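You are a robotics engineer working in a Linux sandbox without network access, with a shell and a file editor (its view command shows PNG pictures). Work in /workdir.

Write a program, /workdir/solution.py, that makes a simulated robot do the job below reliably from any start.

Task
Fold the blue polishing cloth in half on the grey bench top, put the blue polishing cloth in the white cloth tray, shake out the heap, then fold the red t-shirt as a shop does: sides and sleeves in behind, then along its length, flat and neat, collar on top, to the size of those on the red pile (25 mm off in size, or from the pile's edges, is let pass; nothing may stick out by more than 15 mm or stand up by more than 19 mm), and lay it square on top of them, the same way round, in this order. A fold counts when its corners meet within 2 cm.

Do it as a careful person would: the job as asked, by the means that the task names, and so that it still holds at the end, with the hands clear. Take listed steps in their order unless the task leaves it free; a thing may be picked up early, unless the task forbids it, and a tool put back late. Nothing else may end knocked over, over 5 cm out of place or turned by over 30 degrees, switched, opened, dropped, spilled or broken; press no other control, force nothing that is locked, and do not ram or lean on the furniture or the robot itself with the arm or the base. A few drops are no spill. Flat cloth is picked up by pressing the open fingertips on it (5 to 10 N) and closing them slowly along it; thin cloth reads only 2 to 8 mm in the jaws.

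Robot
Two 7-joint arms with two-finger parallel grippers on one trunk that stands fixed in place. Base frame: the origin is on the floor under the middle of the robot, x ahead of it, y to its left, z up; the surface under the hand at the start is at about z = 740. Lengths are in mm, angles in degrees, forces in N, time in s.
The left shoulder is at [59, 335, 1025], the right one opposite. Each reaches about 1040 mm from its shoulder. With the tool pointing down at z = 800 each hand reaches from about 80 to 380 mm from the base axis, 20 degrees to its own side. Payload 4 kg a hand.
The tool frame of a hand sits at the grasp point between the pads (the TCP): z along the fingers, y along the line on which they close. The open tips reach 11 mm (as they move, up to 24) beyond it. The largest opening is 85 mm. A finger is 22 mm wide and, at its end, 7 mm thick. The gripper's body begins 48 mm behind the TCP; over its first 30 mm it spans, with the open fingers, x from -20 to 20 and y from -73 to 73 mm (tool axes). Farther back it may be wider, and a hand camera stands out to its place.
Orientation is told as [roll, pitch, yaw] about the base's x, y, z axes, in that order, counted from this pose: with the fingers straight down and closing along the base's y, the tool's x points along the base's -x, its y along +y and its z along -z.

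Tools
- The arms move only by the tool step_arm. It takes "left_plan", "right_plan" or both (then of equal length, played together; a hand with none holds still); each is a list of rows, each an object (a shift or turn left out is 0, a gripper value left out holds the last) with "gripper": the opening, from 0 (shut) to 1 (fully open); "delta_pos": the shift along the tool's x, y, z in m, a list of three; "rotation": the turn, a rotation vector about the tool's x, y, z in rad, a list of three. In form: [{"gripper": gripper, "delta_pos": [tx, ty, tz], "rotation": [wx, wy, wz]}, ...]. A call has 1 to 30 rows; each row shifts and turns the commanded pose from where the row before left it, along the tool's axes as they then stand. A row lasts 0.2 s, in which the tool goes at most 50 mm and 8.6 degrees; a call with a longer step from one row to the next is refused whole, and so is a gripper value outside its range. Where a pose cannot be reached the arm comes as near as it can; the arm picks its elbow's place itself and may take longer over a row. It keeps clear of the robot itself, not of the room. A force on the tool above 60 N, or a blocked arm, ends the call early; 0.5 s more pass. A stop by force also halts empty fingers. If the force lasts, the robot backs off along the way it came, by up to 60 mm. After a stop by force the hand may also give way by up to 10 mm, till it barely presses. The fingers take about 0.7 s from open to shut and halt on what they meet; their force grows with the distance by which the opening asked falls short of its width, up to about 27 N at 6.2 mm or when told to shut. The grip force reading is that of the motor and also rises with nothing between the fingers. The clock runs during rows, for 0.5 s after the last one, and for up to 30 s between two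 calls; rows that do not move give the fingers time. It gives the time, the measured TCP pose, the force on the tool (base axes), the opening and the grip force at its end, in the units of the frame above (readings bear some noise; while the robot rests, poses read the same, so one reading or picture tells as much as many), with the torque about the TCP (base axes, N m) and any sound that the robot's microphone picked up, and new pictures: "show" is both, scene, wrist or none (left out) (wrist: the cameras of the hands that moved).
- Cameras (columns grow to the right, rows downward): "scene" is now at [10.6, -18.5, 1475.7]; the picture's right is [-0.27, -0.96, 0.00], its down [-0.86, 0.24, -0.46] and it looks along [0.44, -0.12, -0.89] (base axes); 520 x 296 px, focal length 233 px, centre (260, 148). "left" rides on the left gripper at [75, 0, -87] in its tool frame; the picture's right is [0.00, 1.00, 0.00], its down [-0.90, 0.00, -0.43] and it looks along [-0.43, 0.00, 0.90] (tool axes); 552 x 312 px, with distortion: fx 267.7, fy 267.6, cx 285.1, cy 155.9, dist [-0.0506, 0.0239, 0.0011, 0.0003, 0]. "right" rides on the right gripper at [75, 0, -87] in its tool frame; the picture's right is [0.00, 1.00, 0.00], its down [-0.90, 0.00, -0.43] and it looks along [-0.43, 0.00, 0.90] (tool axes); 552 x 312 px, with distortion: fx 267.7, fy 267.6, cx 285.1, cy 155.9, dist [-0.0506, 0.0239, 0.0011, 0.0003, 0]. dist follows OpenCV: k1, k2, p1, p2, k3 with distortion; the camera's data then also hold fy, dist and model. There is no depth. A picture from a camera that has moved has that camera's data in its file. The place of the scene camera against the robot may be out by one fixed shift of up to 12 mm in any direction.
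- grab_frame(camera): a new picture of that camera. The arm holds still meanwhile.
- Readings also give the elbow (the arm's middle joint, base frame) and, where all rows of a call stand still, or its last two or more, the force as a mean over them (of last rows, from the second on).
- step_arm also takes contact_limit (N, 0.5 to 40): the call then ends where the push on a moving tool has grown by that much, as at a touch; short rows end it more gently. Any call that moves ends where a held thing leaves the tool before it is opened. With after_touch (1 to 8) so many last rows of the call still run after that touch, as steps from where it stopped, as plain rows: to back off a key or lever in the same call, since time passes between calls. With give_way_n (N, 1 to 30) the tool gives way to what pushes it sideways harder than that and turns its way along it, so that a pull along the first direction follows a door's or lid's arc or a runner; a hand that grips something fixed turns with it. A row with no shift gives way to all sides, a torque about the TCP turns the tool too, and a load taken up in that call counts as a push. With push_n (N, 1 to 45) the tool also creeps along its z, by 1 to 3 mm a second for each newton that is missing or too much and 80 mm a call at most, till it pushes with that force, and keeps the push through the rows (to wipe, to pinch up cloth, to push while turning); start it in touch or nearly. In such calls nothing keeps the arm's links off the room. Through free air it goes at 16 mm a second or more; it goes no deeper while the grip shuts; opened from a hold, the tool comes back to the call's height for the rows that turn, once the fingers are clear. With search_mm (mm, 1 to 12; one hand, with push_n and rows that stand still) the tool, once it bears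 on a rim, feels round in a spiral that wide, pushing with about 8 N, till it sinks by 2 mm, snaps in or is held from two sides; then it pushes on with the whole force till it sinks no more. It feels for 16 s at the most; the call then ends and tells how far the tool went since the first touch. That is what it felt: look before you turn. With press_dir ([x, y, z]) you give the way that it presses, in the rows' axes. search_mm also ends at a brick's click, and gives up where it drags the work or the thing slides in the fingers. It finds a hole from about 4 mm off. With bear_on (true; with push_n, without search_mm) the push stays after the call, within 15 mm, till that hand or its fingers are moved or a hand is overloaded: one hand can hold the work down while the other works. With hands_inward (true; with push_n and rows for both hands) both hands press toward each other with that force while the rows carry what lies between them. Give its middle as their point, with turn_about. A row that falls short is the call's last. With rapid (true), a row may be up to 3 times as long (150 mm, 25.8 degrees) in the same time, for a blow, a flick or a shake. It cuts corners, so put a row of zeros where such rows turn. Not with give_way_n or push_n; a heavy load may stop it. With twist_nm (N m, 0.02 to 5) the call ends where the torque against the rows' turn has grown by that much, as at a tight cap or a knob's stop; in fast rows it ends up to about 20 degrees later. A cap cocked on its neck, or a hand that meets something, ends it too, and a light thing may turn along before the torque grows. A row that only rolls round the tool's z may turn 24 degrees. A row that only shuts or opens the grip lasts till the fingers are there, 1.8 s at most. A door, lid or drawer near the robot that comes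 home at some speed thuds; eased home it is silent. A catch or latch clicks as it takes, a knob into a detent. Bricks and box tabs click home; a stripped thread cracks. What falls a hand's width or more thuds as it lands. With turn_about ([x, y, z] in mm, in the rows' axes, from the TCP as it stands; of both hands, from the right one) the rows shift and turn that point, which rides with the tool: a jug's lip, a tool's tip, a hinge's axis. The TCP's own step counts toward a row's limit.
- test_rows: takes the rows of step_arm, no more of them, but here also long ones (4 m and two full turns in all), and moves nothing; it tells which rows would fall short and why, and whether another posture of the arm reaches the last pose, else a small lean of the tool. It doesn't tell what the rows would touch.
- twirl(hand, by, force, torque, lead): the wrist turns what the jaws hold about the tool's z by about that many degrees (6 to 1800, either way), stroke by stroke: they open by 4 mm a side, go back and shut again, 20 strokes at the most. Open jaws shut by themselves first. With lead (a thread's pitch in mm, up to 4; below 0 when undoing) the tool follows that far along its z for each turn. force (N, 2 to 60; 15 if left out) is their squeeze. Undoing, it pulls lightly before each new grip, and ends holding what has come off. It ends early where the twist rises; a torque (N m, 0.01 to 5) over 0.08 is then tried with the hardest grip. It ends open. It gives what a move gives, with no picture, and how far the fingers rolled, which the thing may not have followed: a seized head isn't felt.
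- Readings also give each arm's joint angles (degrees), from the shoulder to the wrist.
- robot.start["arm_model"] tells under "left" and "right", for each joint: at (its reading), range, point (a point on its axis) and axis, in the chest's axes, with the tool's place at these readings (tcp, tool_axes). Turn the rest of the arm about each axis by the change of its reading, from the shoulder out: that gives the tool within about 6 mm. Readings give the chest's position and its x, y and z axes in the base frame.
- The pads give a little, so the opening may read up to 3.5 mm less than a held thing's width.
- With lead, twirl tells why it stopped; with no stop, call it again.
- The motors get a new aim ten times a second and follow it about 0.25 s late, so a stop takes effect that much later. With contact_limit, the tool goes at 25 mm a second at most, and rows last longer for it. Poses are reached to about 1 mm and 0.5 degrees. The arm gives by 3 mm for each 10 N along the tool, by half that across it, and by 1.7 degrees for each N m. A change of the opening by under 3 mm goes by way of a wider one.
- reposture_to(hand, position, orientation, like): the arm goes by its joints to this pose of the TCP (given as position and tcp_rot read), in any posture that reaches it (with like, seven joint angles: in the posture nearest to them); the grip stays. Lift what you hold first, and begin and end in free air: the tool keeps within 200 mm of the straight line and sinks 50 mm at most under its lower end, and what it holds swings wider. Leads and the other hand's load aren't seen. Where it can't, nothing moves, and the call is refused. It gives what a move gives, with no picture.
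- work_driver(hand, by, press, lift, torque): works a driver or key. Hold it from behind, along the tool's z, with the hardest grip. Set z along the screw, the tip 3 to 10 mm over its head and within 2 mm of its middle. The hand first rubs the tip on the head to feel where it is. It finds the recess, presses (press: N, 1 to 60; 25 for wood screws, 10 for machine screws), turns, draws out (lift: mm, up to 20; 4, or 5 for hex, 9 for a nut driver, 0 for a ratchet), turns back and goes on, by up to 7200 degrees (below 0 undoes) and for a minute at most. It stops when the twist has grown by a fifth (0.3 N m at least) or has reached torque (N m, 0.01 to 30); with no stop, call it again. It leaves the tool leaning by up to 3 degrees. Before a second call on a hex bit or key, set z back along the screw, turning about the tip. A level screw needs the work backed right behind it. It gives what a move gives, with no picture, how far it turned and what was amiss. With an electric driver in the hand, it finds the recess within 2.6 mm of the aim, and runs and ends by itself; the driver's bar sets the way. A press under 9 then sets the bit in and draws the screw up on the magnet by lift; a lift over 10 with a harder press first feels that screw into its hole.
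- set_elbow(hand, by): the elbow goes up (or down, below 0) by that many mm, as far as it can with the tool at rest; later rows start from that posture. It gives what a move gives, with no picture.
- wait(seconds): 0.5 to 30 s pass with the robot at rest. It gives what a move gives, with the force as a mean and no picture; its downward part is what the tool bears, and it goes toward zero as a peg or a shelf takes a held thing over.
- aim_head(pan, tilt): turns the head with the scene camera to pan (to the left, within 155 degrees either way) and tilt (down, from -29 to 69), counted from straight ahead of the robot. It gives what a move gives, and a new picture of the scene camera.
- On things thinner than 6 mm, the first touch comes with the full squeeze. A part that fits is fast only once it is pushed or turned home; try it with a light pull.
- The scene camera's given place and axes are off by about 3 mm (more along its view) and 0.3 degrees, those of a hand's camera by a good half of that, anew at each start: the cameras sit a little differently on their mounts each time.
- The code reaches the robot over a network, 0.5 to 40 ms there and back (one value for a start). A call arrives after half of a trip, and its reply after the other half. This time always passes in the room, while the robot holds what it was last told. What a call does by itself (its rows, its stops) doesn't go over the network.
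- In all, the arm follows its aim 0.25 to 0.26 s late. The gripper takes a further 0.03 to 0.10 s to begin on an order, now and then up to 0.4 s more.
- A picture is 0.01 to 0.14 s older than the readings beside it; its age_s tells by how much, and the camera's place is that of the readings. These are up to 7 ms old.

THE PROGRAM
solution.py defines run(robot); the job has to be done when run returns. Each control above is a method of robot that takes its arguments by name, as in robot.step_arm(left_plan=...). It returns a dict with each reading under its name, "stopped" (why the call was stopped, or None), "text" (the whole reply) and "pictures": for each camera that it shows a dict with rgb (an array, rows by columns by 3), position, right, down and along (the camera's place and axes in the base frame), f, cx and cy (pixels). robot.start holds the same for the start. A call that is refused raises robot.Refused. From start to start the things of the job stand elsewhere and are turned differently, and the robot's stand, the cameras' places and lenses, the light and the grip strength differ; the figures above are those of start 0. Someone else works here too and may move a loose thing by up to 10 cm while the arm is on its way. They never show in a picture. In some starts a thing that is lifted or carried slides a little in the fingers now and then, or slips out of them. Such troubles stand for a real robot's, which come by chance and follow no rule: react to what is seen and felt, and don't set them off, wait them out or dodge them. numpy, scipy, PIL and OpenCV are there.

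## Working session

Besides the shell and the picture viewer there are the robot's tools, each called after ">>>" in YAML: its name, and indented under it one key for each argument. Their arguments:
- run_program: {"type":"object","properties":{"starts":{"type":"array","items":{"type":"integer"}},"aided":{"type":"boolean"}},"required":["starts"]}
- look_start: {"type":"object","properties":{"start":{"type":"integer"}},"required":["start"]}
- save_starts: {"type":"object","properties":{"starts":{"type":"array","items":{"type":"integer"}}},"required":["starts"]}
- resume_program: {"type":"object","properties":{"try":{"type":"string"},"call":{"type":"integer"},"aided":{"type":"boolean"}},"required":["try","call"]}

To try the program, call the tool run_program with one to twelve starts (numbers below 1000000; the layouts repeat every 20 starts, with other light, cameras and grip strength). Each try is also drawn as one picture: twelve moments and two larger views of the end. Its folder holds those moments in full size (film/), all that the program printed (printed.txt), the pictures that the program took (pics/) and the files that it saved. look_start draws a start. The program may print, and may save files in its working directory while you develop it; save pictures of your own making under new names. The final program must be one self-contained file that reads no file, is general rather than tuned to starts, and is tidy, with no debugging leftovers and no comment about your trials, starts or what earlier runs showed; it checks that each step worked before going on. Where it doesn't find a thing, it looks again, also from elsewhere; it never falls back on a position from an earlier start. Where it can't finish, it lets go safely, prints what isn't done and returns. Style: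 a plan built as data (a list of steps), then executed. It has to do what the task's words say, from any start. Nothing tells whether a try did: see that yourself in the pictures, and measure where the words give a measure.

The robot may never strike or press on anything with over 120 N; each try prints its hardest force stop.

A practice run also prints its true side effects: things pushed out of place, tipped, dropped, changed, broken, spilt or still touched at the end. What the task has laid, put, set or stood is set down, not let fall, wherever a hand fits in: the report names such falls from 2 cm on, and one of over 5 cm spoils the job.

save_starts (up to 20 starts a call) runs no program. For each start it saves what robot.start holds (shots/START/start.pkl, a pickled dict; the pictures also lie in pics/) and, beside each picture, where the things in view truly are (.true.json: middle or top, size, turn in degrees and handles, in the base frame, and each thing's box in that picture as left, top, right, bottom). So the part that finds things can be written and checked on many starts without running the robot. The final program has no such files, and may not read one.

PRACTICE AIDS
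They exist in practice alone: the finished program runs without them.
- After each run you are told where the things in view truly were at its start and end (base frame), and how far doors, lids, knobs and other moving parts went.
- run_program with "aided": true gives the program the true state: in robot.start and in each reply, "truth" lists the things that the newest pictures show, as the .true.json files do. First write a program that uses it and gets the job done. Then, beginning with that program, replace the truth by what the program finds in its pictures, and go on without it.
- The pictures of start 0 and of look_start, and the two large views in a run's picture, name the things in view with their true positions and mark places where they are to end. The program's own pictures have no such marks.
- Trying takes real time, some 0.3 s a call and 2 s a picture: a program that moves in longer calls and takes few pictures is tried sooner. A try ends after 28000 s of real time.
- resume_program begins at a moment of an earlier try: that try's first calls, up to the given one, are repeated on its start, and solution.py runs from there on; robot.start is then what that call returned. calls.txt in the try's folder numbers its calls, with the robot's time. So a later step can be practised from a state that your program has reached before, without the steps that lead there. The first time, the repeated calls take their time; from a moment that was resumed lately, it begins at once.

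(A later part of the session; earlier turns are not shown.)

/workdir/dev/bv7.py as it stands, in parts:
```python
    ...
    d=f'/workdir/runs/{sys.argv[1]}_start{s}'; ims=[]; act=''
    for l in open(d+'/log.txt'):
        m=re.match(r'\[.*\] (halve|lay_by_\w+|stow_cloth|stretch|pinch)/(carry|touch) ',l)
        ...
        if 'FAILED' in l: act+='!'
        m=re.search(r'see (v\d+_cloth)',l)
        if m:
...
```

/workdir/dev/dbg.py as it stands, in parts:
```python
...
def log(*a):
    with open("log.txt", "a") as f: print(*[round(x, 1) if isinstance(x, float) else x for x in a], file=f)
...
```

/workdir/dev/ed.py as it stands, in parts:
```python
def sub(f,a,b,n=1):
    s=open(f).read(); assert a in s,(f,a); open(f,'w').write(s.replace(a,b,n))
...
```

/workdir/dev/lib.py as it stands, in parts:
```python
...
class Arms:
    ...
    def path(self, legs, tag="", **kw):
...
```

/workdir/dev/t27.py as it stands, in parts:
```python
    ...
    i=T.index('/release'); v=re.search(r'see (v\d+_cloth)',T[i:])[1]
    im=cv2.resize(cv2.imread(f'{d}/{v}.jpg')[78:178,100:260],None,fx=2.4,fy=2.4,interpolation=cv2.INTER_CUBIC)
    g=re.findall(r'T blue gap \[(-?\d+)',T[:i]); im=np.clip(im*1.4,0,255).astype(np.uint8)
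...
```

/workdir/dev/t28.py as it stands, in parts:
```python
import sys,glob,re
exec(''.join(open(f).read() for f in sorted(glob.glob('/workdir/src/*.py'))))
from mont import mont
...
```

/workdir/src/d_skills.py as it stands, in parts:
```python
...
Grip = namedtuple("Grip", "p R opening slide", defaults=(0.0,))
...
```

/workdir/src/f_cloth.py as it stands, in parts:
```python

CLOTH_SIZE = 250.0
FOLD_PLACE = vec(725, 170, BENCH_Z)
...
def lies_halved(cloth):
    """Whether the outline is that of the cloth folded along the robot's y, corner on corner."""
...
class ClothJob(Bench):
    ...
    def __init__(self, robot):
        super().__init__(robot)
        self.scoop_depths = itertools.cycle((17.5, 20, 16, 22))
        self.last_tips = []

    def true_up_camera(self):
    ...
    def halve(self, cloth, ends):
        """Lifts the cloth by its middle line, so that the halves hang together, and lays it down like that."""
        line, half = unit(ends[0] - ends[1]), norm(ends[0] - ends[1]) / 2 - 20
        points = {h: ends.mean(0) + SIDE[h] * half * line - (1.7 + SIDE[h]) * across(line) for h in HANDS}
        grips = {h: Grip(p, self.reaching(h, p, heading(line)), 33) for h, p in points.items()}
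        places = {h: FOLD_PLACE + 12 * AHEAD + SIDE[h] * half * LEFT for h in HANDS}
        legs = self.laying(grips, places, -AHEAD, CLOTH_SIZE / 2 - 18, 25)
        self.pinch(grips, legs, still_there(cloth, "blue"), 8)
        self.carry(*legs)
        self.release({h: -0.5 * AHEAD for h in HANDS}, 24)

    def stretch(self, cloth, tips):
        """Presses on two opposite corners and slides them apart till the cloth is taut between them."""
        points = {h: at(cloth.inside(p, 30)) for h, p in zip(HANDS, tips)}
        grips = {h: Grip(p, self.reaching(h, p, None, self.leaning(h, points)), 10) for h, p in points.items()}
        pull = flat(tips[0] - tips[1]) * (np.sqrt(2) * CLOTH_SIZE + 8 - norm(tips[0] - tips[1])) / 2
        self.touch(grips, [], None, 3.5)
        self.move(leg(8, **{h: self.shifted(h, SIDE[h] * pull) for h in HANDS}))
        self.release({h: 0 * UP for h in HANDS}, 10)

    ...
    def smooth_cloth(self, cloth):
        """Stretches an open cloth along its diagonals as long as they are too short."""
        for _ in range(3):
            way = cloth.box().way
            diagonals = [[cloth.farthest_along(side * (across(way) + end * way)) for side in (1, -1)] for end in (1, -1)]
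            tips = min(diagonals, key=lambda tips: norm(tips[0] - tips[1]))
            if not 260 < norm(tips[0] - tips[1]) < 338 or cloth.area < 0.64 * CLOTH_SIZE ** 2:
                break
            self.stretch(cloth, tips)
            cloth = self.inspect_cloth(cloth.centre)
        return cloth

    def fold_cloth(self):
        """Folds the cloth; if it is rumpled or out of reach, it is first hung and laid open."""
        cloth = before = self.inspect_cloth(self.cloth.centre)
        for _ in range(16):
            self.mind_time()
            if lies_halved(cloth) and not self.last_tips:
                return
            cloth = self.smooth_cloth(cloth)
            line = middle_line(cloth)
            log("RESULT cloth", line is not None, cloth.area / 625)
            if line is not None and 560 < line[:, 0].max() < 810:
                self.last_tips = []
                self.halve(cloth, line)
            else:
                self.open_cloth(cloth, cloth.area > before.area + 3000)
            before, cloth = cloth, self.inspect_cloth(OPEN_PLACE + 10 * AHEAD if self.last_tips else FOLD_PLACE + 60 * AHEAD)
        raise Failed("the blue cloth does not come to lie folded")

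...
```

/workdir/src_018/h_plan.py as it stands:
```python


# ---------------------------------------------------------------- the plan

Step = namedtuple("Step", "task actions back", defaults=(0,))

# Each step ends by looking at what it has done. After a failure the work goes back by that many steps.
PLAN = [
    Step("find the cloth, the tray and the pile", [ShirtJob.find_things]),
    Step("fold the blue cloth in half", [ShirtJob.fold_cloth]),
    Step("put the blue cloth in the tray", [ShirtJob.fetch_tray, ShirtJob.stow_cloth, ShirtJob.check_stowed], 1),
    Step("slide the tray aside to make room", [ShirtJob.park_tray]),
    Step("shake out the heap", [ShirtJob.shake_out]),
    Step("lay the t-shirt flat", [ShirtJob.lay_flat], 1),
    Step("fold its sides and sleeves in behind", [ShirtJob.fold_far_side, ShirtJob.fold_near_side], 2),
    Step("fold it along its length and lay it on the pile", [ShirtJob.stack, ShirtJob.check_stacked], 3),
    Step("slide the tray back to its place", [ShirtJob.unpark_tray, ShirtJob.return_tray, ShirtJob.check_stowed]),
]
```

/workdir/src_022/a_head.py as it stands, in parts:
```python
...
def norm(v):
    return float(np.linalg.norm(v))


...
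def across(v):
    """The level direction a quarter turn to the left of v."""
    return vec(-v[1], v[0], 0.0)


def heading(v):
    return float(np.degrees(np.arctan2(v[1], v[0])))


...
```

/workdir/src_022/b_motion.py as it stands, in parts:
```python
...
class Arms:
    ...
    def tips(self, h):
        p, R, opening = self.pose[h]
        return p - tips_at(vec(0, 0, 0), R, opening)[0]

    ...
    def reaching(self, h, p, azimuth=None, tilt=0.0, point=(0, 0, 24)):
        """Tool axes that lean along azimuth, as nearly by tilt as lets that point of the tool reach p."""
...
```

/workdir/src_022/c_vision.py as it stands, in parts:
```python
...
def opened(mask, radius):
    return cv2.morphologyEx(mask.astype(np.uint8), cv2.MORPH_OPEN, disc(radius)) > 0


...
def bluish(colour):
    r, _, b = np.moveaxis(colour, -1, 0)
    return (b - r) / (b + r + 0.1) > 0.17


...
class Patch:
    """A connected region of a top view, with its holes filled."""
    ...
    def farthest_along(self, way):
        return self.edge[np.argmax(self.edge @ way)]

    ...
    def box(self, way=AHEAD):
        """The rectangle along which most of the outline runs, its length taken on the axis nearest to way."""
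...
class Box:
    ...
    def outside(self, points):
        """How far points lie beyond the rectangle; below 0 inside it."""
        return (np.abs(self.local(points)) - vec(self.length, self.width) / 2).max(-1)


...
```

View /workdir/pics/m.png

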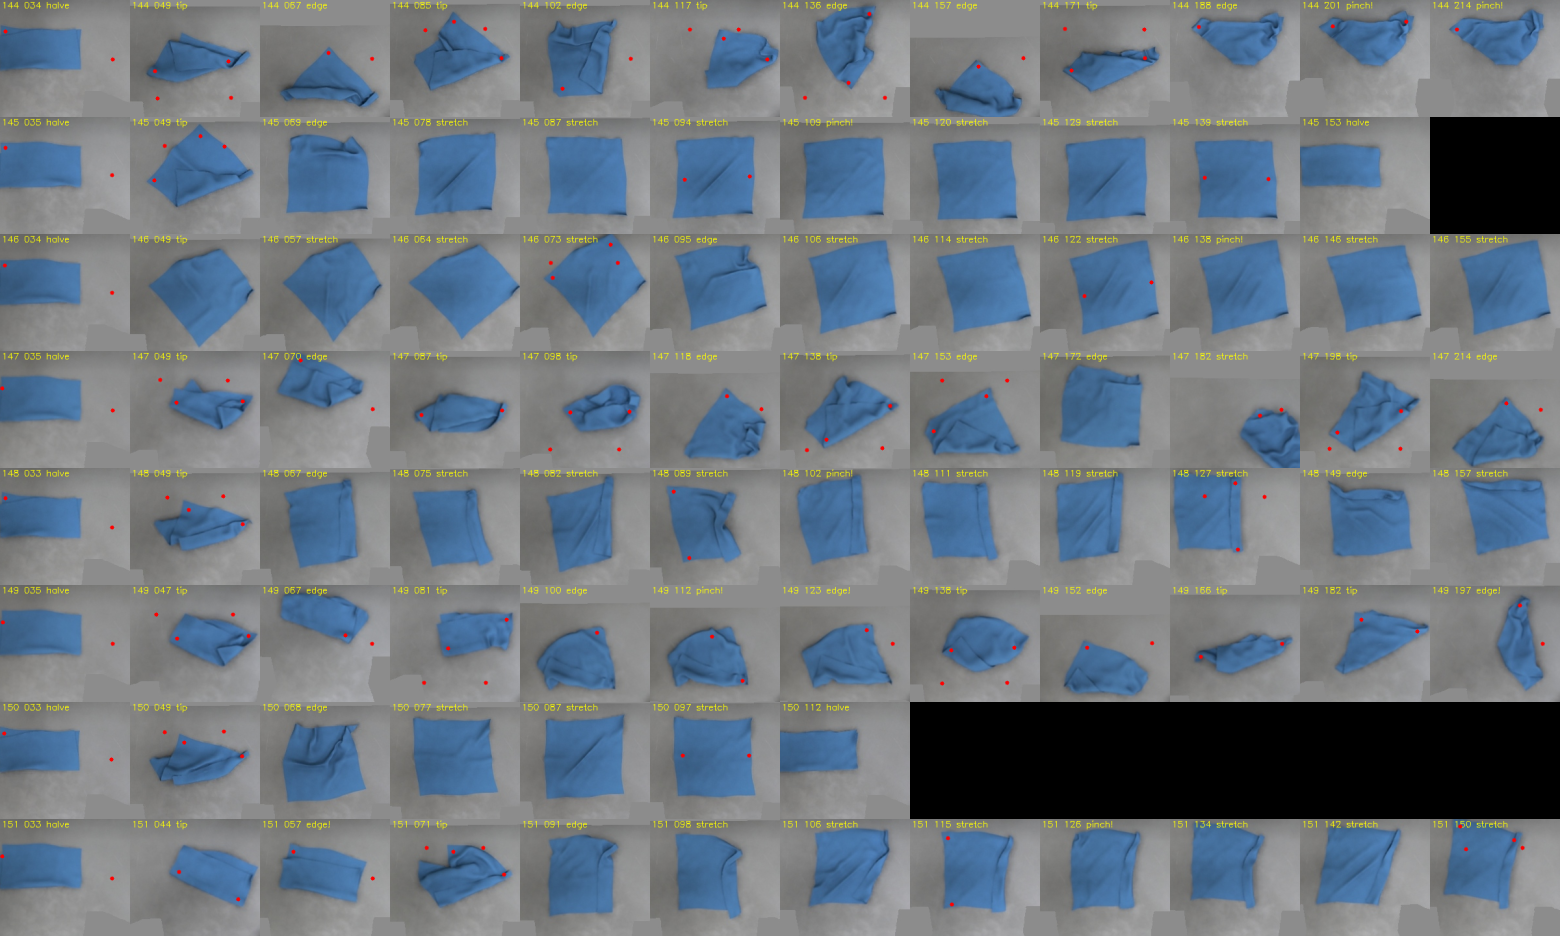

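```bash
cd /workdir; python - <<'E'
import sys; sys.path.insert(0,'dev')
from ed import *
f='src/f_cloth.py'
sub(f,"CLOTH_SIZE = 250.0","CLOTH_SIZE, CLOTH_DIAGONAL = 250.0, 347.0")
sub(f,"(np.sqrt(2) * CLOTH_SIZE + 8 - norm(tips[0] - tips[1]))","(CLOTH_DIAGONAL - norm(tips[0] - tips[1]))")
sub(f,"if not 260 < norm(tips[0] - tips[1]) < 338 or cloth.area < 0.64 * CLOTH_SIZE ** 2:","if not 15 < CLOTH_DIAGONAL - norm(tips[0] - tips[1]) < 85 or cloth.area < 0.64 * CLOTH_SIZE ** 2:")
sub(f,'''as long as they are too short."""
        for _ in range(3):''','''where they are too short."""
        for _ in range(2):''')
sub(f,"        self.last_tips = []\n","        self.ridge_openings = itertools.cycle((33, 33, 42, 38))\n        self.last_tips = []\n")
sub(f,"        grips = {h: Grip(p, self.reaching(h, p, heading(line)), 33) for","        opening = next(self.ridge_openings)\n        grips = {h: Grip(p, self.reaching(h, p, heading(line)), opening) for")
sub(f,'''            if lies_halved(cloth) and not self.last_tips:
''','''            beyond = self.tray.outside(cloth.edge)
            if lies_halved(cloth) and not self.last_tips and not beyond.min() < -40 < -5 < beyond.max():
''')
E
cat > /tmp/t.py <<'E'
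import sys,glob
exec(''.join(open(f).read() for f in sorted(glob.glob('/workdir/src/*.py'))))
import re
for d in sorted(glob.glob('/workdir/runs/02[027]_start*')):
    T=open(d+'/log.txt').read(); v=re.findall(r'see (v\d+_cloth)',T[:T.index('pinch/')])[-1]
    col=cv2.imread(f'{d}/{v}.jpg')[::-1,::-1,::-1]/140.
    lab,_=ndimage.label(opened(bluish(col),2)); c=Patch(lab==np.argmax(np.bincount(lab.ravel())[1:])+1,742); way=c.box().way
    print(*[round(norm(c.farthest_along(across(way)+e*way)-c.farthest_along(-across(way)-e*way))) for e in (1,-1)],sep='/',end=' ')
E
python /tmp/t.py; echo; grep -H -E 'RESULT (packet|strip)' runs/022_start*/log.txt | sed -E 's/runs.022_start//; s/.log.txt:RESULT//; s/\.([] ])/\1/g; s/ +/ /g' | cut -c1-110; grep -h -B1 'RESULT packet' runs/022_start*/log.txt | grep see | awk '{printf "%s/%s ",$5,$6}'
```

```text
344/347 344/348 344/348 344/348 342/347 342/345 342/347 341/345 344/347 343/347 344/348 345/348 342/345 345/348 344/348 342/345 341/345 344/349 341/345 341/345 342/345 344/347 344/347 341/345 344/348 344/348 343/347 342/345 341/345 341/345 340/345 340/344 343/347 343/345 345/348 341/345 
132 strip 2.7 [-4 -5 -5 -2 -5] [281 274 269 278 283] top 764.0
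132 packet off [ -5 5 -16 13] size [11 29] out 7.2 neck 1.6 [187 -3] top 819.0
132 strip 2.7 [-21 -22 -21 -19 -21] [272 267 269 277 281] top 761.0
132 packet off [-5 5 -0 17] size [10 17] out 9.3 neck 2.0 [189 17] top 820.0
133 strip 2.7 [ 0 8 10 9 -1] [273 254 251 258 273] top 768.0
133 packet off [ -4 6 -16 -3] size [10 13] out 13.4 neck 2.9 [192 -14] top 829.0
134 strip 1.6 [-13 -9 -9 -10 -11] [264 260 262 267 270] top 769.0
134 packet off [ -2 6 -18 1] size [ 8 20] out 11.5 neck 1.2 [190 -15] top 821.0
135 strip 2.2 [-10 -10 -10 -11 -15] [259 256 261 271 275] top 765.0
135 packet off [-3 2 6 23] size [ 5 17] out 8.0 neck 1.6 [186 18] top 822.0
137 strip 2.1 [11 11 9 12 14] [270 262 266 271 280] top 765.0
137 packet off [ -4 -2 -13 14] size [ 2 27] out 16.5 neck 2.7 [182 1] top 824.0
137 strip 2.9 [5 8 6 5 7] [269 261 269 268 272] top 767.0
137 packet off [-4 -4 -5 11] size [ 0 16] out 8.4 neck 2.6 [182 7] top 820.0
138 strip 2.4 [ 9 9 10 10 9] [273 267 265 274 274] top 764.0
138 packet off [ -5 3 -11 6] size [ 8 17] out 6.8 neck 2.3 [187 -5] top 819.0
139 strip 2.4 [-7 -5 -3 -3 -4] [280 273 264 268 268] top 765.0
139 packet off [-2 12 4 17] size [14 14] out 7.6 neck 2.5 [193 15] top 823.0
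140 strip 2.1 [ 9 8 11 9 8] [260 258 266 275 281] top 766.0
140 packet off [ -8 -0 -16 -3] size [ 8 13] out 7.5 neck 2.9 [187 -12] top 819.0
141 strip 2.0 [4 4 4 6 4] [266 264 264 272 276] top 763.0
141 packet off [-7 2 -4 1] size [9 6] out 6.9 neck 2.0 [183 -0] top 821.0
143 strip 2.5 [-9 -8 -9 -7 -7] [263 256 264 270 274] top 765.0
143 packet off [ 2 13 -3 6] size [11 9] out 7.8 neck 1.8 [198 14] top 820.0
346/295 346/282 349/272 345/279 341/282 338/278 337/283 345/283 344/278 346/276 340/276 349/275 
```

```bash
cd /workdir && wc -l src/*.py && cat src/h_plan.py && cat dev/dry.sh && cat dev/e16.py
```

```text
   92 src/a_head.py
  351 src/b_motion.py
  214 src/c_vision.py
  189 src/d_skills.py
  132 src/e_job.py
  244 src/f_cloth.py
  360 src/g_shirt.py
   53 src/h_plan.py
 1635 total


# ---------------------------------------------------------------- the plan

# After a failure the hands let go and the work goes back by so many steps, as often as tries allows.
Step = namedtuple("Step", "task actions back tries", defaults=(0, 6))

PLAN = [
    Step("find the cloth, the tray and the pile", [ShirtJob.find_things, ShirtJob.true_up_camera], 0, 3),
    Step("fold the blue cloth in half", [ShirtJob.fold_cloth]),
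    Step("put the blue cloth in the tray", [ShirtJob.fetch_tray, ShirtJob.stow_cloth, ShirtJob.check_stowed], 1),
    Step("slide the tray aside to make room", [ShirtJob.park_tray]),
    Step("shake out the heap", [ShirtJob.shake_out], 0, 12),
    Step("lay the t-shirt flat and face up", [ShirtJob.lay_flat], 1, 10),
    Step("fold its sides and sleeves in behind", [ShirtJob.fold_far_side, ShirtJob.fold_near_side], 2),
    Step("see that it is as wide as the pile", [ShirtJob.check_strip], 3),
    Step("fold it along its length and lay it on the pile", [ShirtJob.stack], 1),
    Step("pat it flat and see that it lies neat and square",
         [ShirtJob.smooth_packet, ShirtJob.check_square, ShirtJob.check_flat], 5, 4),
    Step("slide the tray back to its place", [ShirtJob.return_tray, ShirtJob.check_stowed], 0, 3),
]


def attempt(job, actions):
    """Runs the actions. Returns what went wrong, if anything did."""
    try:
        for action in actions:
            log("STEP", action.__name__, _N[0])
            action(job)
    except (Failed, job.robot.Refused) as trouble:
        log("RESULT FAILED", action.__name__, trouble)
        return str(trouble) or "the robot refused a move"
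    return None


def run(robot):
    job, failures, i = ShirtJob(robot), [0] * len(PLAN), 0
    while i < len(PLAN):
        step = PLAN[i]
        trouble = attempt(job, step.actions)
        if not trouble:
            i += 1
            continue
        print(f"Could not {step.task}: {trouble}.")
        attempt(job, [ShirtJob.let_go])
        failures[i] += 1
        if failures[i] >= step.tries or job.time_left() < 150 * step.back:
            remaining = PLAN[i:] if attempt(job, [ShirtJob.return_tray]) else PLAN[i:-1] or PLAN[2:3]
            attempt(job, [ShirtJob.let_go])
            print("Not done:", "; ".join(rest.task for rest in remaining))
            return
        i -= step.back
    print("The job is done.")
#!/bin/bash
# usage: dry.sh exp starts...
cd /workdir; e=$1; shift
cat src/*.py dev/dbg.py dev/$e.py > solution.py
printf '%s\n' "$@" | OMP_NUM_THREADS=1 xargs -P2 -I{} sh -c 'python dev/fake.py {} 2>&1 | tail -8'
for n in "$@"; do echo "== $n: $(grep '^\[' /tmp/fake_start$n/log.txt | tail -1 | cut -c1-22) repost $(grep -c reposture /tmp/fake_start$n/log.txt)"; grep -v '! FAST 1[3-6]' /tmp/fake_start$n/log.txt | grep -B1 -E '! |FAILED|plan cost|NOTHING' | grep -v '^--' | sed 's/ F\[[^]]*\]//g; s/ o[0-9.]* / /g; s/ [0-9]*s t=[0-9.]*//' | cut -c1-170 | head -${LINES_MAX:-14}; done

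def log_side(j, picture):
    a, z = np.meshgrid(np.arange(-200, 200, 400 / 350), np.arange(865, 770, -.5))
    P = j.pile.centre * (1, 1, 0) + a[..., None] * j.pile.way + z[..., None] * UP
    im = np.clip(picture.warp(picture.colour, picture.project(P)) * 120, 0, 255).astype(np.uint8)[..., ::-1].copy()
    im[10::20, ::6] = (0, 255, 0)
    cv2.imwrite(f"side{_N[0]}.jpg", im, [1, 97])

LIMIT = 4500
Bench.time_left = lambda j: 9999 if time.time() - _T0 < LIMIT else -1
```

```bash
cd /workdir && cat src/a_head.py src/b_motion.py
```

```text
import itertools
from collections import namedtuple

import cv2
import numpy as np
from scipy import ndimage, optimize
from scipy.spatial import cKDTree
from scipy.spatial.transform import Rotation as Rot

HANDS = ("left", "right")
SIDE = {"left": 1.0, "right": -1.0}
OTHER = {"left": "right", "right": "left"}
AHEAD, LEFT, UP = np.eye(3)
FINGERS_DOWN = np.diag([-1.0, 1.0, -1.0])
WIDE = 85.0

# The fixed furniture, in mm in the base frame.
BENCH_Z = 740.0
BENCH_NEAR, BENCH_FAR, BENCH_RIGHT, BENCH_LEFT = 208.0, 988.0, -830.0, 500.0
SHELF_X, SHELF_LEFT, SHELF_Z = 775.0, 230.0, 1305.0


class Failed(Exception):
    """A step did not work."""


# ---------------------------------------------------------------- geometry

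def vec(*v):
    return np.array(v, float)


def norm(v):
    return float(np.linalg.norm(v))


def unit(v):
    return np.asarray(v, float) / max(norm(v), 1e-9)


def at(p, z=BENCH_Z):
    return vec(p[0], p[1], z)


def flat(v):
    return unit(at(v, 0.0))


def across(v):
    """The level direction a quarter turn to the left of v."""
    return vec(-v[1], v[0], 0.0)


def heading(v):
    return float(np.degrees(np.arctan2(v[1], v[0])))


def toward(angle):
    return vec(np.cos(np.radians(angle)), np.sin(np.radians(angle)), 0.0)


def wrap(angle, period=360.0):
    return (angle + period / 2) % period - period / 2


def turn(axis, angle):
    return Rot.from_rotvec(unit(axis) * np.radians(angle)).as_matrix()


def mix(a, b, s):
    return a + (b - a) * s


def blend(R0, R1, s):
    return R0 @ Rot.from_rotvec(Rot.from_matrix(R0.T @ R1).as_rotvec() * s).as_matrix()


def aim(azimuth=0.0, tilt=0.0, spin=0.0):
    """Tool axes with the fingers leaning by tilt toward azimuth and closing across that way."""
    return Rot.from_euler("ZYZ", [azimuth, -tilt, 180 + spin], degrees=True).as_matrix() @ FINGERS_DOWN


def tip_reach(opening):
    """How far the fingertips stand beyond the TCP at this opening."""
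    return 24.2 - 57.15 * (1 - np.sqrt(1 - ((opening / 2 - 6) / 57.15) ** 2))


def tips_at(p, R, opening=0.0):
    """The pose that has the fingertips centred over p and their lowest edge at its height."""
    tcp = p - tip_reach(opening) * R[:, 2] + 7 * at(R[:, 0], 0) * np.clip(5 * R[2, 0], -1, 1)
    tcp[2] += 13 * abs(R[2, 0]) + (opening / 2 + 7) * abs(R[2, 1])
    return tcp, R, opening


# ---------------------------------------------------------------- arms

class Chain:
    """Kinematics of one arm."""

    UPPER, FORE, TOOL = 421.0, 314.5, 309.5
    RADII = np.array([55] * 6 + [48] * 4 + [50] * 4 + [42, 16, 32, 36], float)

    def __init__(self, start, hand):
        model = start["arm_model"][hand]
        chest = vec(*start["chest position"])
        self.side = SIDE[hand]
        self.q0 = np.radians(model["at"])
        self.low, self.high = np.radians(model["range"]).T
        self.points = np.array(model["point"]) + chest
        self.axes = np.array([unit(a) for a in model["axis"]])
        self.skew = np.array([np.cross(np.eye(3), a) for a in self.axes])
        self.tcp = np.array(model["tcp"]) + chest
        self.R = Rot.from_matrix(np.array(model["tool_axes"]).T).as_matrix()
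        self.shoulder = at(self.points[0], self.points[1][2])

    def forward(self, q):
        d = (q - self.q0)[:, None, None]
        turns = np.eye(3) + np.sin(d) * self.skew + (1 - np.cos(d)) * (self.skew @ self.skew)
        R, t = np.eye(3), np.zeros(3)
        points, axes = np.empty((7, 3)), np.empty((7, 3))
        for i in range(7):
            points[i], axes[i] = R @ self.points[i] + t, R @ self.axes[i]
            R = R @ turns[i]
            t = points[i] - R @ self.points[i]
        return R @ self.tcp + t, R @ self.R, points, axes

    def follow(self, q, p, R, rounds=5):
        """The joints after the least motion from q to the pose, and by how many mm it is missed."""
        for i in range(rounds + 1):
            p1, R1, points, axes = self.forward(q)
            D = R @ R1.T
            e = np.r_[(p - p1) / 300, (D[2, 1] - D[1, 2]) / 2, (D[0, 2] - D[2, 0]) / 2, (D[1, 0] - D[0, 1]) / 2]
            if norm(e) < 2e-3 or i == rounds:
                return q, 300 * norm(e)
            a, r = axes.T, (p1 - points).T / 300
            J = np.vstack([a[[1, 2, 0]] * r[[2, 0, 1]] - a[[2, 0, 1]] * r[[1, 2, 0]], a])
            for _ in range(2):
                wanted = q + J.T @ np.linalg.solve(J @ J.T + 1e-3 * np.eye(6), e)
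                stuck = (wanted < q) & (q <= self.low) | (wanted > q) & (q >= self.high)
                if not stuck.any():
                    break
                J[:, stuck] = 0
            q = np.clip(q + (wanted - q) / max(1, 2 * norm(wanted - q)), self.low, self.high)

    def elbow(self, span, swivel=0.0):
        """The upper arm for a wrist that is span from the shoulder, swung outward by swivel from on top."""
        d, axis = norm(span), unit(span)
        along = np.clip((d * d + self.UPPER ** 2 - self.FORE ** 2) / (2 * d), -self.UPPER, self.UPPER)
        out = np.cross(axis, unit(across(span + 0.6 * max(0, span[2]) * AHEAD)))
        out = unit(out if swivel == 0 else turn(axis, -self.side * swivel) @ out)
        return along * axis + np.sqrt(self.UPPER ** 2 - along ** 2) * out

    def postures(self, p, R):
        """Joint angles that reach the pose, for several places of the elbow."""
        span = p - self.TOOL * R[:, 2] - self.shoulder
        if not 240 < norm(span) < self.UPPER + self.FORE - 2:
            return []
        found = []
        for swivel in (-25, 1, 20, 40, 60, 80, 100):
            upper = self.elbow(span, swivel)
            z, fore = unit(upper), unit(span - upper)
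            y = unit(np.cross(z, fore))
            a = Rot.from_matrix(np.c_[np.cross(y, z), y, z]).as_euler("ZYZ")
            wrist = np.c_[np.cross(y, fore), y, fore].T @ R @ np.diag([-1.0, -1.0, 1.0])
            b = Rot.from_matrix(wrist).as_euler("ZYZ")
            for c in (b, b * (1, -1, 1) + (np.pi, 0, np.pi)):
                s = self.side
                q = wrap(vec(-s * a[0], a[1], s * a[2], np.arccos(z @ fore), s * c[0], c[1], s * c[2]), 2 * np.pi)
                q, miss = self.follow(q, p, R, 12)
                if miss < 2:
                    found.append(q)
        return found

    def spheres(self, q):
        """Centres of spheres (sized as in RADII) that cover the arm, the gripper and its camera."""
        p, R, points, _ = self.forward(q)
        elbow, wrist = points[3], p - self.TOOL * R[:, 2]
        tool = np.array([[0, 0, -309], [0, 0, -245], [0, 0, -185], [0, 0, -125], [0, 0, -65], [0, 0, -5],
                         [75, 0, -100], [55, 0, -170]], float)
        return np.vstack([np.linspace(self.shoulder, elbow, 6), np.linspace(elbow, wrist, 6)[1:-1], p + tool @ R.T])

    def strain(self, qs, balls):
        """How near a run of postures comes to the joints' ends, the furniture and the trunk."""
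        room = np.degrees(np.minimum(qs - self.low, self.high - qs)).min(0)
        cost = (np.maximum(0, 1 - room / vec(20, 10, 20, 5, 20, 8, 20)) ** 2).sum() * 30
        body = np.delete(balls, 15, 1)
        radii = np.delete(self.RADII, 15)
        cost += max(0, BENCH_Z + 45 - (body[:, :12, 2] - radii[:12]).min())
        cost += max(0, BENCH_Z + 15 - (body[:, 15:, 2] - radii[15:]).min())
        cost += max(0, (body[..., 0] + radii).max() - BENCH_FAR)
        into_shelf = ((balls - vec(SHELF_X, SHELF_LEFT, SHELF_Z)) * vec(1, -1, 1)).min(-1) + self.RADII
        cost += 2 * max(0, into_shelf.max() + 15)
        cost += max(0, 110 - (np.hypot(body[:, 2:, 0], body[:, 2:, 1]) - radii[2:]).min())
        return cost + np.abs(np.diff(qs, axis=0)).max(1).sum() * 0.6


def leg(speed=48.0, rows=1, **poses):
    """A straight piece of a path: per hand (position, axes, opening); speed is in mm a row."""
    return {"speed": speed, "rows": rows, "poses": poses}


def between(a, b, s):
    return a[0] + (b[0] - a[0]) * s, blend(a[1], b[1], s), a[2] + (b[2] - a[2]) * s


def degrees_apart(R0, R1):
    return np.degrees(np.arccos(np.clip((np.trace(R0.T @ R1) - 1) / 2, -1, 1)))


def clearance(a, b):
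    """The least gap between the spheres of two arms."""
    return (np.linalg.norm(a[..., None, :] - b[..., None, :, :], axis=-1) - Chain.RADII[:, None] - Chain.RADII).min()


class Arms:
    """Moves both hands along paths of absolute poses. A gripper works as well turned by half a turn
    about its fingers; self.half says for each hand which way round it is used at present."""

    HALVES = (np.eye(3), np.diag([-1.0, -1.0, 1.0]))
    JOINT_STEP = np.radians(9.5)

    def __init__(self, robot):
        self.robot = robot
        self.last = robot.start
        self.chain = {h: Chain(robot.start, h) for h in HANDS}
        self.half = {h: np.eye(3) for h in HANDS}
        self.pose = {}
        for h in HANDS:
            self.adopt(h)

    def opening(self, h):
        return self.last[h + "_opening"]

    def force(self, h):
        return vec(*self.last.get(h + "_mean force", self.last[h + "_wrist_force"]))

    def joints(self, h):
        return np.radians(self.last[h + "_joint angles"])

    def position(self, h):
        return vec(*self.last[h + "_position"])

    def axes(self, h):
        return Rot.from_euler("xyz", self.last[h + "_tcp_rot"], degrees=True).as_matrix() @ FINGERS_DOWN

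    def tips(self, h):
        p, R, opening = self.pose[h]
        return p - tips_at(vec(0, 0, 0), R, opening)[0]

    def holds(self, h):
        return self.pose[h][2] == 0 and self.opening(h) > 0.8

    def adopt(self, h, opening=None):
        """Takes the measured pose as the commanded one, as the robot does after a stop."""
        if opening is None:
            shut = self.opening(h) < 12 or self.last[h + "_finger_force"] > 15
            opening = 0.0 if shut else min(WIDE, self.opening(h))
        self.pose[h] = (self.position(h), self.axes(h) @ self.half[h], opening)

    def shifted(self, h, by=0.0, opening=None):
        p, R, w = self.pose[h]
        return p + by, R, w if opening is None else opening

    def awkwardness(self, h, p, R, point=(0, 0, 24)):
        """0 if an arm easily brings that point of its tool to p with these axes, else more."""
        chain = self.chain[h]
        wrist = p - R @ (vec(*point) + Chain.TOOL * UP)
        span = wrist - chain.shoulder
        d, bend = norm(span), np.degrees(np.arccos(0.999 * unit(span - chain.elbow(span)) @ R[:, 2]))
        room = min(norm(wrist[:2]), norm((wrist - self.chain[OTHER[h]].shoulder)[:2]))
        return max(0, 0.7 * (d - 690), 5 * (d - 712), 5 * (275 - d), 3 * (bend - 102), 5 * (205 - room),
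                   (170 - wrist[0]) * np.clip(-SIDE[h] * wrist[1] / 100, 0, 2))

    def reaching(self, h, p, azimuth=None, tilt=0.0, point=(0, 0, 24)):
        """Tool axes that lean along azimuth, as nearly by tilt as lets that point of the tool reach p."""
        azimuth = heading(p - self.chain[h].shoulder) if azimuth is None else azimuth

        def cost(t):
            return abs(t - tilt) + self.awkwardness(h, p, aim(azimuth, t), point)

        return aim(azimuth, tilt if cost(tilt) == 0 else min(tilt + np.arange(-70, 71, 1.5), key=cost))

    def nearest(self, h, p, R):
        """The tool axes nearest to R with which the fingertips reach p."""
        def bent(v):
            return R @ Rot.from_rotvec(np.radians([v[0], v[1], 0])).as_matrix()

        if self.awkwardness(h, p, R) == 0:
            return R
        return bent(optimize.minimize(lambda v: norm(v) + self.awkwardness(h, p, bent(v)), (0, 0), method="Nelder-Mead",
                                      tol=0.5, options={"initial_simplex": [(0, 0), (15, 0), (0, 15)]}).x)

    def call(self, name, **arguments):
        reply = getattr(self.robot, name)(**arguments)
        if "left_position" in reply:
            self.last = reply
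        return reply

    @staticmethod
    def pieces(start, legs, most_turn=8.4):
        """For each leg: its first poses, its last poses and the number of rows that it needs."""
        for piece in legs:
            end = {**start, **piece["poses"]}
            need = max(max(norm(end[h][0] - start[h][0]) / piece["speed"],
                           degrees_apart(start[h][1], end[h][1]) / most_turn) for h in HANDS)
            yield start, end, max(piece["rows"], int(np.ceil(need - 1e-6)))
            start = end

    def rows(self, legs, rapid=False):
        """The poses row by row, slowed where a joint would have to turn too fast."""
        q = {h: self.joints(h) for h in HANDS}
        rows = []
        for start, end, n in self.pieces(dict(self.pose), legs, 25.0 if rapid else 8.4):
            grid = np.linspace(0, 1, 2 * n + 1)
            time = np.full(2 * n, 0.5)
            for h in HANDS:
                if start[h] is not end[h] and not rapid:
                    for i, s in enumerate(grid):
                        p, R, _ = between(start[h], end[h], s)
                        before, q[h] = q[h], self.chain[h].follow(q[h], p, R @ self.half[h])[0]
                        if i:
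                            time[i - 1] = max(time[i - 1], min(4, np.abs(q[h] - before).max() / self.JOINT_STEP))
            clock = np.r_[0, np.cumsum(time)]
            for t in np.linspace(0, clock[-1], int(np.ceil(clock[-1] - 1e-6)) + 1)[1:]:
                rows.append({h: between(start[h], end[h], np.interp(t, clock, grid)) for h in HANDS})
        return rows

    def go(self, *legs, **options):
        """Runs the legs. Returns the reason if the robot stopped on the way."""
        hands = [h for h in HANDS if any(h in piece["poses"] for piece in legs)]
        rows = self.rows(legs, options.get("rapid", False))
        while rows:
            plans = {h + "_plan": [] for h in hands}
            for row in rows[:30]:
                for h in hands:
                    (p0, R0, _), (p1, R1, opening) = self.pose[h], row[h]
                    R0, R1 = R0 @ self.half[h], R1 @ self.half[h]
                    plans[h + "_plan"].append({"gripper": float(np.clip(opening / WIDE, 0, 1)),
                                               "delta_pos": (R0.T @ (p1 - p0) / 1000).tolist(),
                                               "rotation": Rot.from_matrix(R0.T @ R1).as_rotvec().tolist()})
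                    self.pose[h] = row[h]
            stopped = self.call("step_arm", **plans, **options)["stopped"]
            for h in HANDS:
                if stopped:
                    self.adopt(h)
                elif norm(self.position(h) - self.pose[h][0]) > 4 + 1.5 * norm(self.force(h)):
                    self.adopt(h, self.pose[h][2])
            if stopped:
                return stopped
            rows = rows[30:] and self.rows([leg(49.0, **rows[30])]) + rows[31:]
        return None

    def move(self, *legs, **options):
        """Runs legs on which nothing should stop the robot."""
        stopped = self.go(*legs, **options)
        if stopped:
            raise Failed(f"the robot stopped ({stopped})")

    def options(self, h, legs, halves):
        """Ways for one arm to run the legs, as (cost, half turn, posture to begin in, spheres)."""
        chain, now = self.chain[h], self.joints(h)
        first = {**self.pose, **legs[0]["poses"]}
        coarse = [{**piece, "speed": max(70.0, piece["speed"]), "rows": 1} for piece in legs[1:]]
        rest, rapid = [], [False] * 12
        for piece, (a, b, n) in zip(coarse, self.pieces(first, coarse, 14.0)):
            rest += [between(a[h], b[h], s) for s in np.linspace(0, 1, n + 1)[1:]]
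            rapid += [piece["speed"] > 70] * n

        def trace(q, poses, half):
            qs, worst = [q], 0.0
            for p, R, _ in poses:
                if worst < 40:
                    q, miss = chain.follow(q, p, R @ half)
                    worst = max(worst, miss)
                qs.append(q)
            return qs, worst

        def option(half, q):
            if q is None:
                here = (self.pose[h][0], self.pose[h][1] @ self.half[h] @ half, 0.0)
                qs, miss = trace(now, [between(here, first[h], s) for s in np.linspace(0, 1, 13)[1:]] + rest, half)
            else:
                qs, miss = trace(q, rest, half)
                qs = list(np.linspace(now, q, 13))[:-1] + qs
            balls = np.array([chain.spheres(x) for x in qs[1:]])
            haste = np.degrees(np.abs(np.diff(qs, axis=0))[rapid].max(initial=0))
            cost = chain.strain(np.array(qs), balls) + 5 * max(0, miss - 2) + 2 * max(0, haste - 11)
            cost += 2 * qs[12][2] ** 2 + (0 if q is None else 4)
            return cost, half, q, balls

        if h not in legs[0]["poses"]:
            return [option(self.half[h], None)]
        found = [option(half, q) for half in halves for q in [None] + chain.postures(first[h][0], first[h][1] @ half)]
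        return sorted(found, key=lambda way: way[0])[:12]

    def choose(self, legs, halves=HALVES):
        """The cost of the best pair of ways for both arms, and that pair."""
        best = None
        for pair in itertools.product(*(self.options(h, legs, halves) for h in HANDS)):
            cost = pair[0][0] + pair[1][0] + 30 * max(0, 1 - clearance(pair[0][3], pair[1][3]) / 50) ** 2
            if best is None or cost < best[0]:
                best = cost, dict(zip(HANDS, pair))
        return best

    def begin(self, legs, halves=HALVES):
        """Runs the first leg, through free air, into postures from which all the others can follow."""
        cost, ways = self.choose(legs, halves)
        first = legs[0]["poses"]
        for h in first:
            p, R, opening = self.pose[h]
            self.pose[h], self.half[h] = (p, R @ self.half[h] @ ways[h][1], opening), ways[h][1]
        direct = {h: first[h] for h in first if ways[h][2] is None}
        if len(direct) == len(first):
            self.go(leg(**direct))
        else:
            order = sorted(first, key=lambda h: -min(clearance(ways[h][3][:12], ways[OTHER[h]][3][0]),
                                                     clearance(ways[h][3][11], ways[OTHER[h]][3][:12])))
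            for h in order + order[:1]:
                if self.arrived({h: first[h]}, 10):
                    continue
                if h in direct:
                    self.go(leg(**direct))
                else:
                    self.reposture(h, first[h], ways[h][2])
        if len(direct) < len(first) or not self.arrived(first, 4):
            self.go(legs[0])
        if not self.arrived(first, 15):
            raise Failed("a hand cannot get to its place")
        return cost

    def arrived(self, poses, within):
        return all(norm(self.position(h) - p) < within and degrees_apart(self.axes(h) @ self.half[h], R) < within / 2
                   for h, (p, R, _) in poses.items())

    def reposture(self, h, pose, q):
        angles = Rot.from_matrix(pose[1] @ self.half[h] @ FINGERS_DOWN).as_euler("xyz", degrees=True)
        try:
            self.call("reposture_to", hand=h, position=pose[0].tolist(), orientation=angles.tolist(),
                      like=np.degrees(q).tolist())
        except self.robot.Refused:
            return False
        self.adopt(h, self.pose[h][2])
        return True
```

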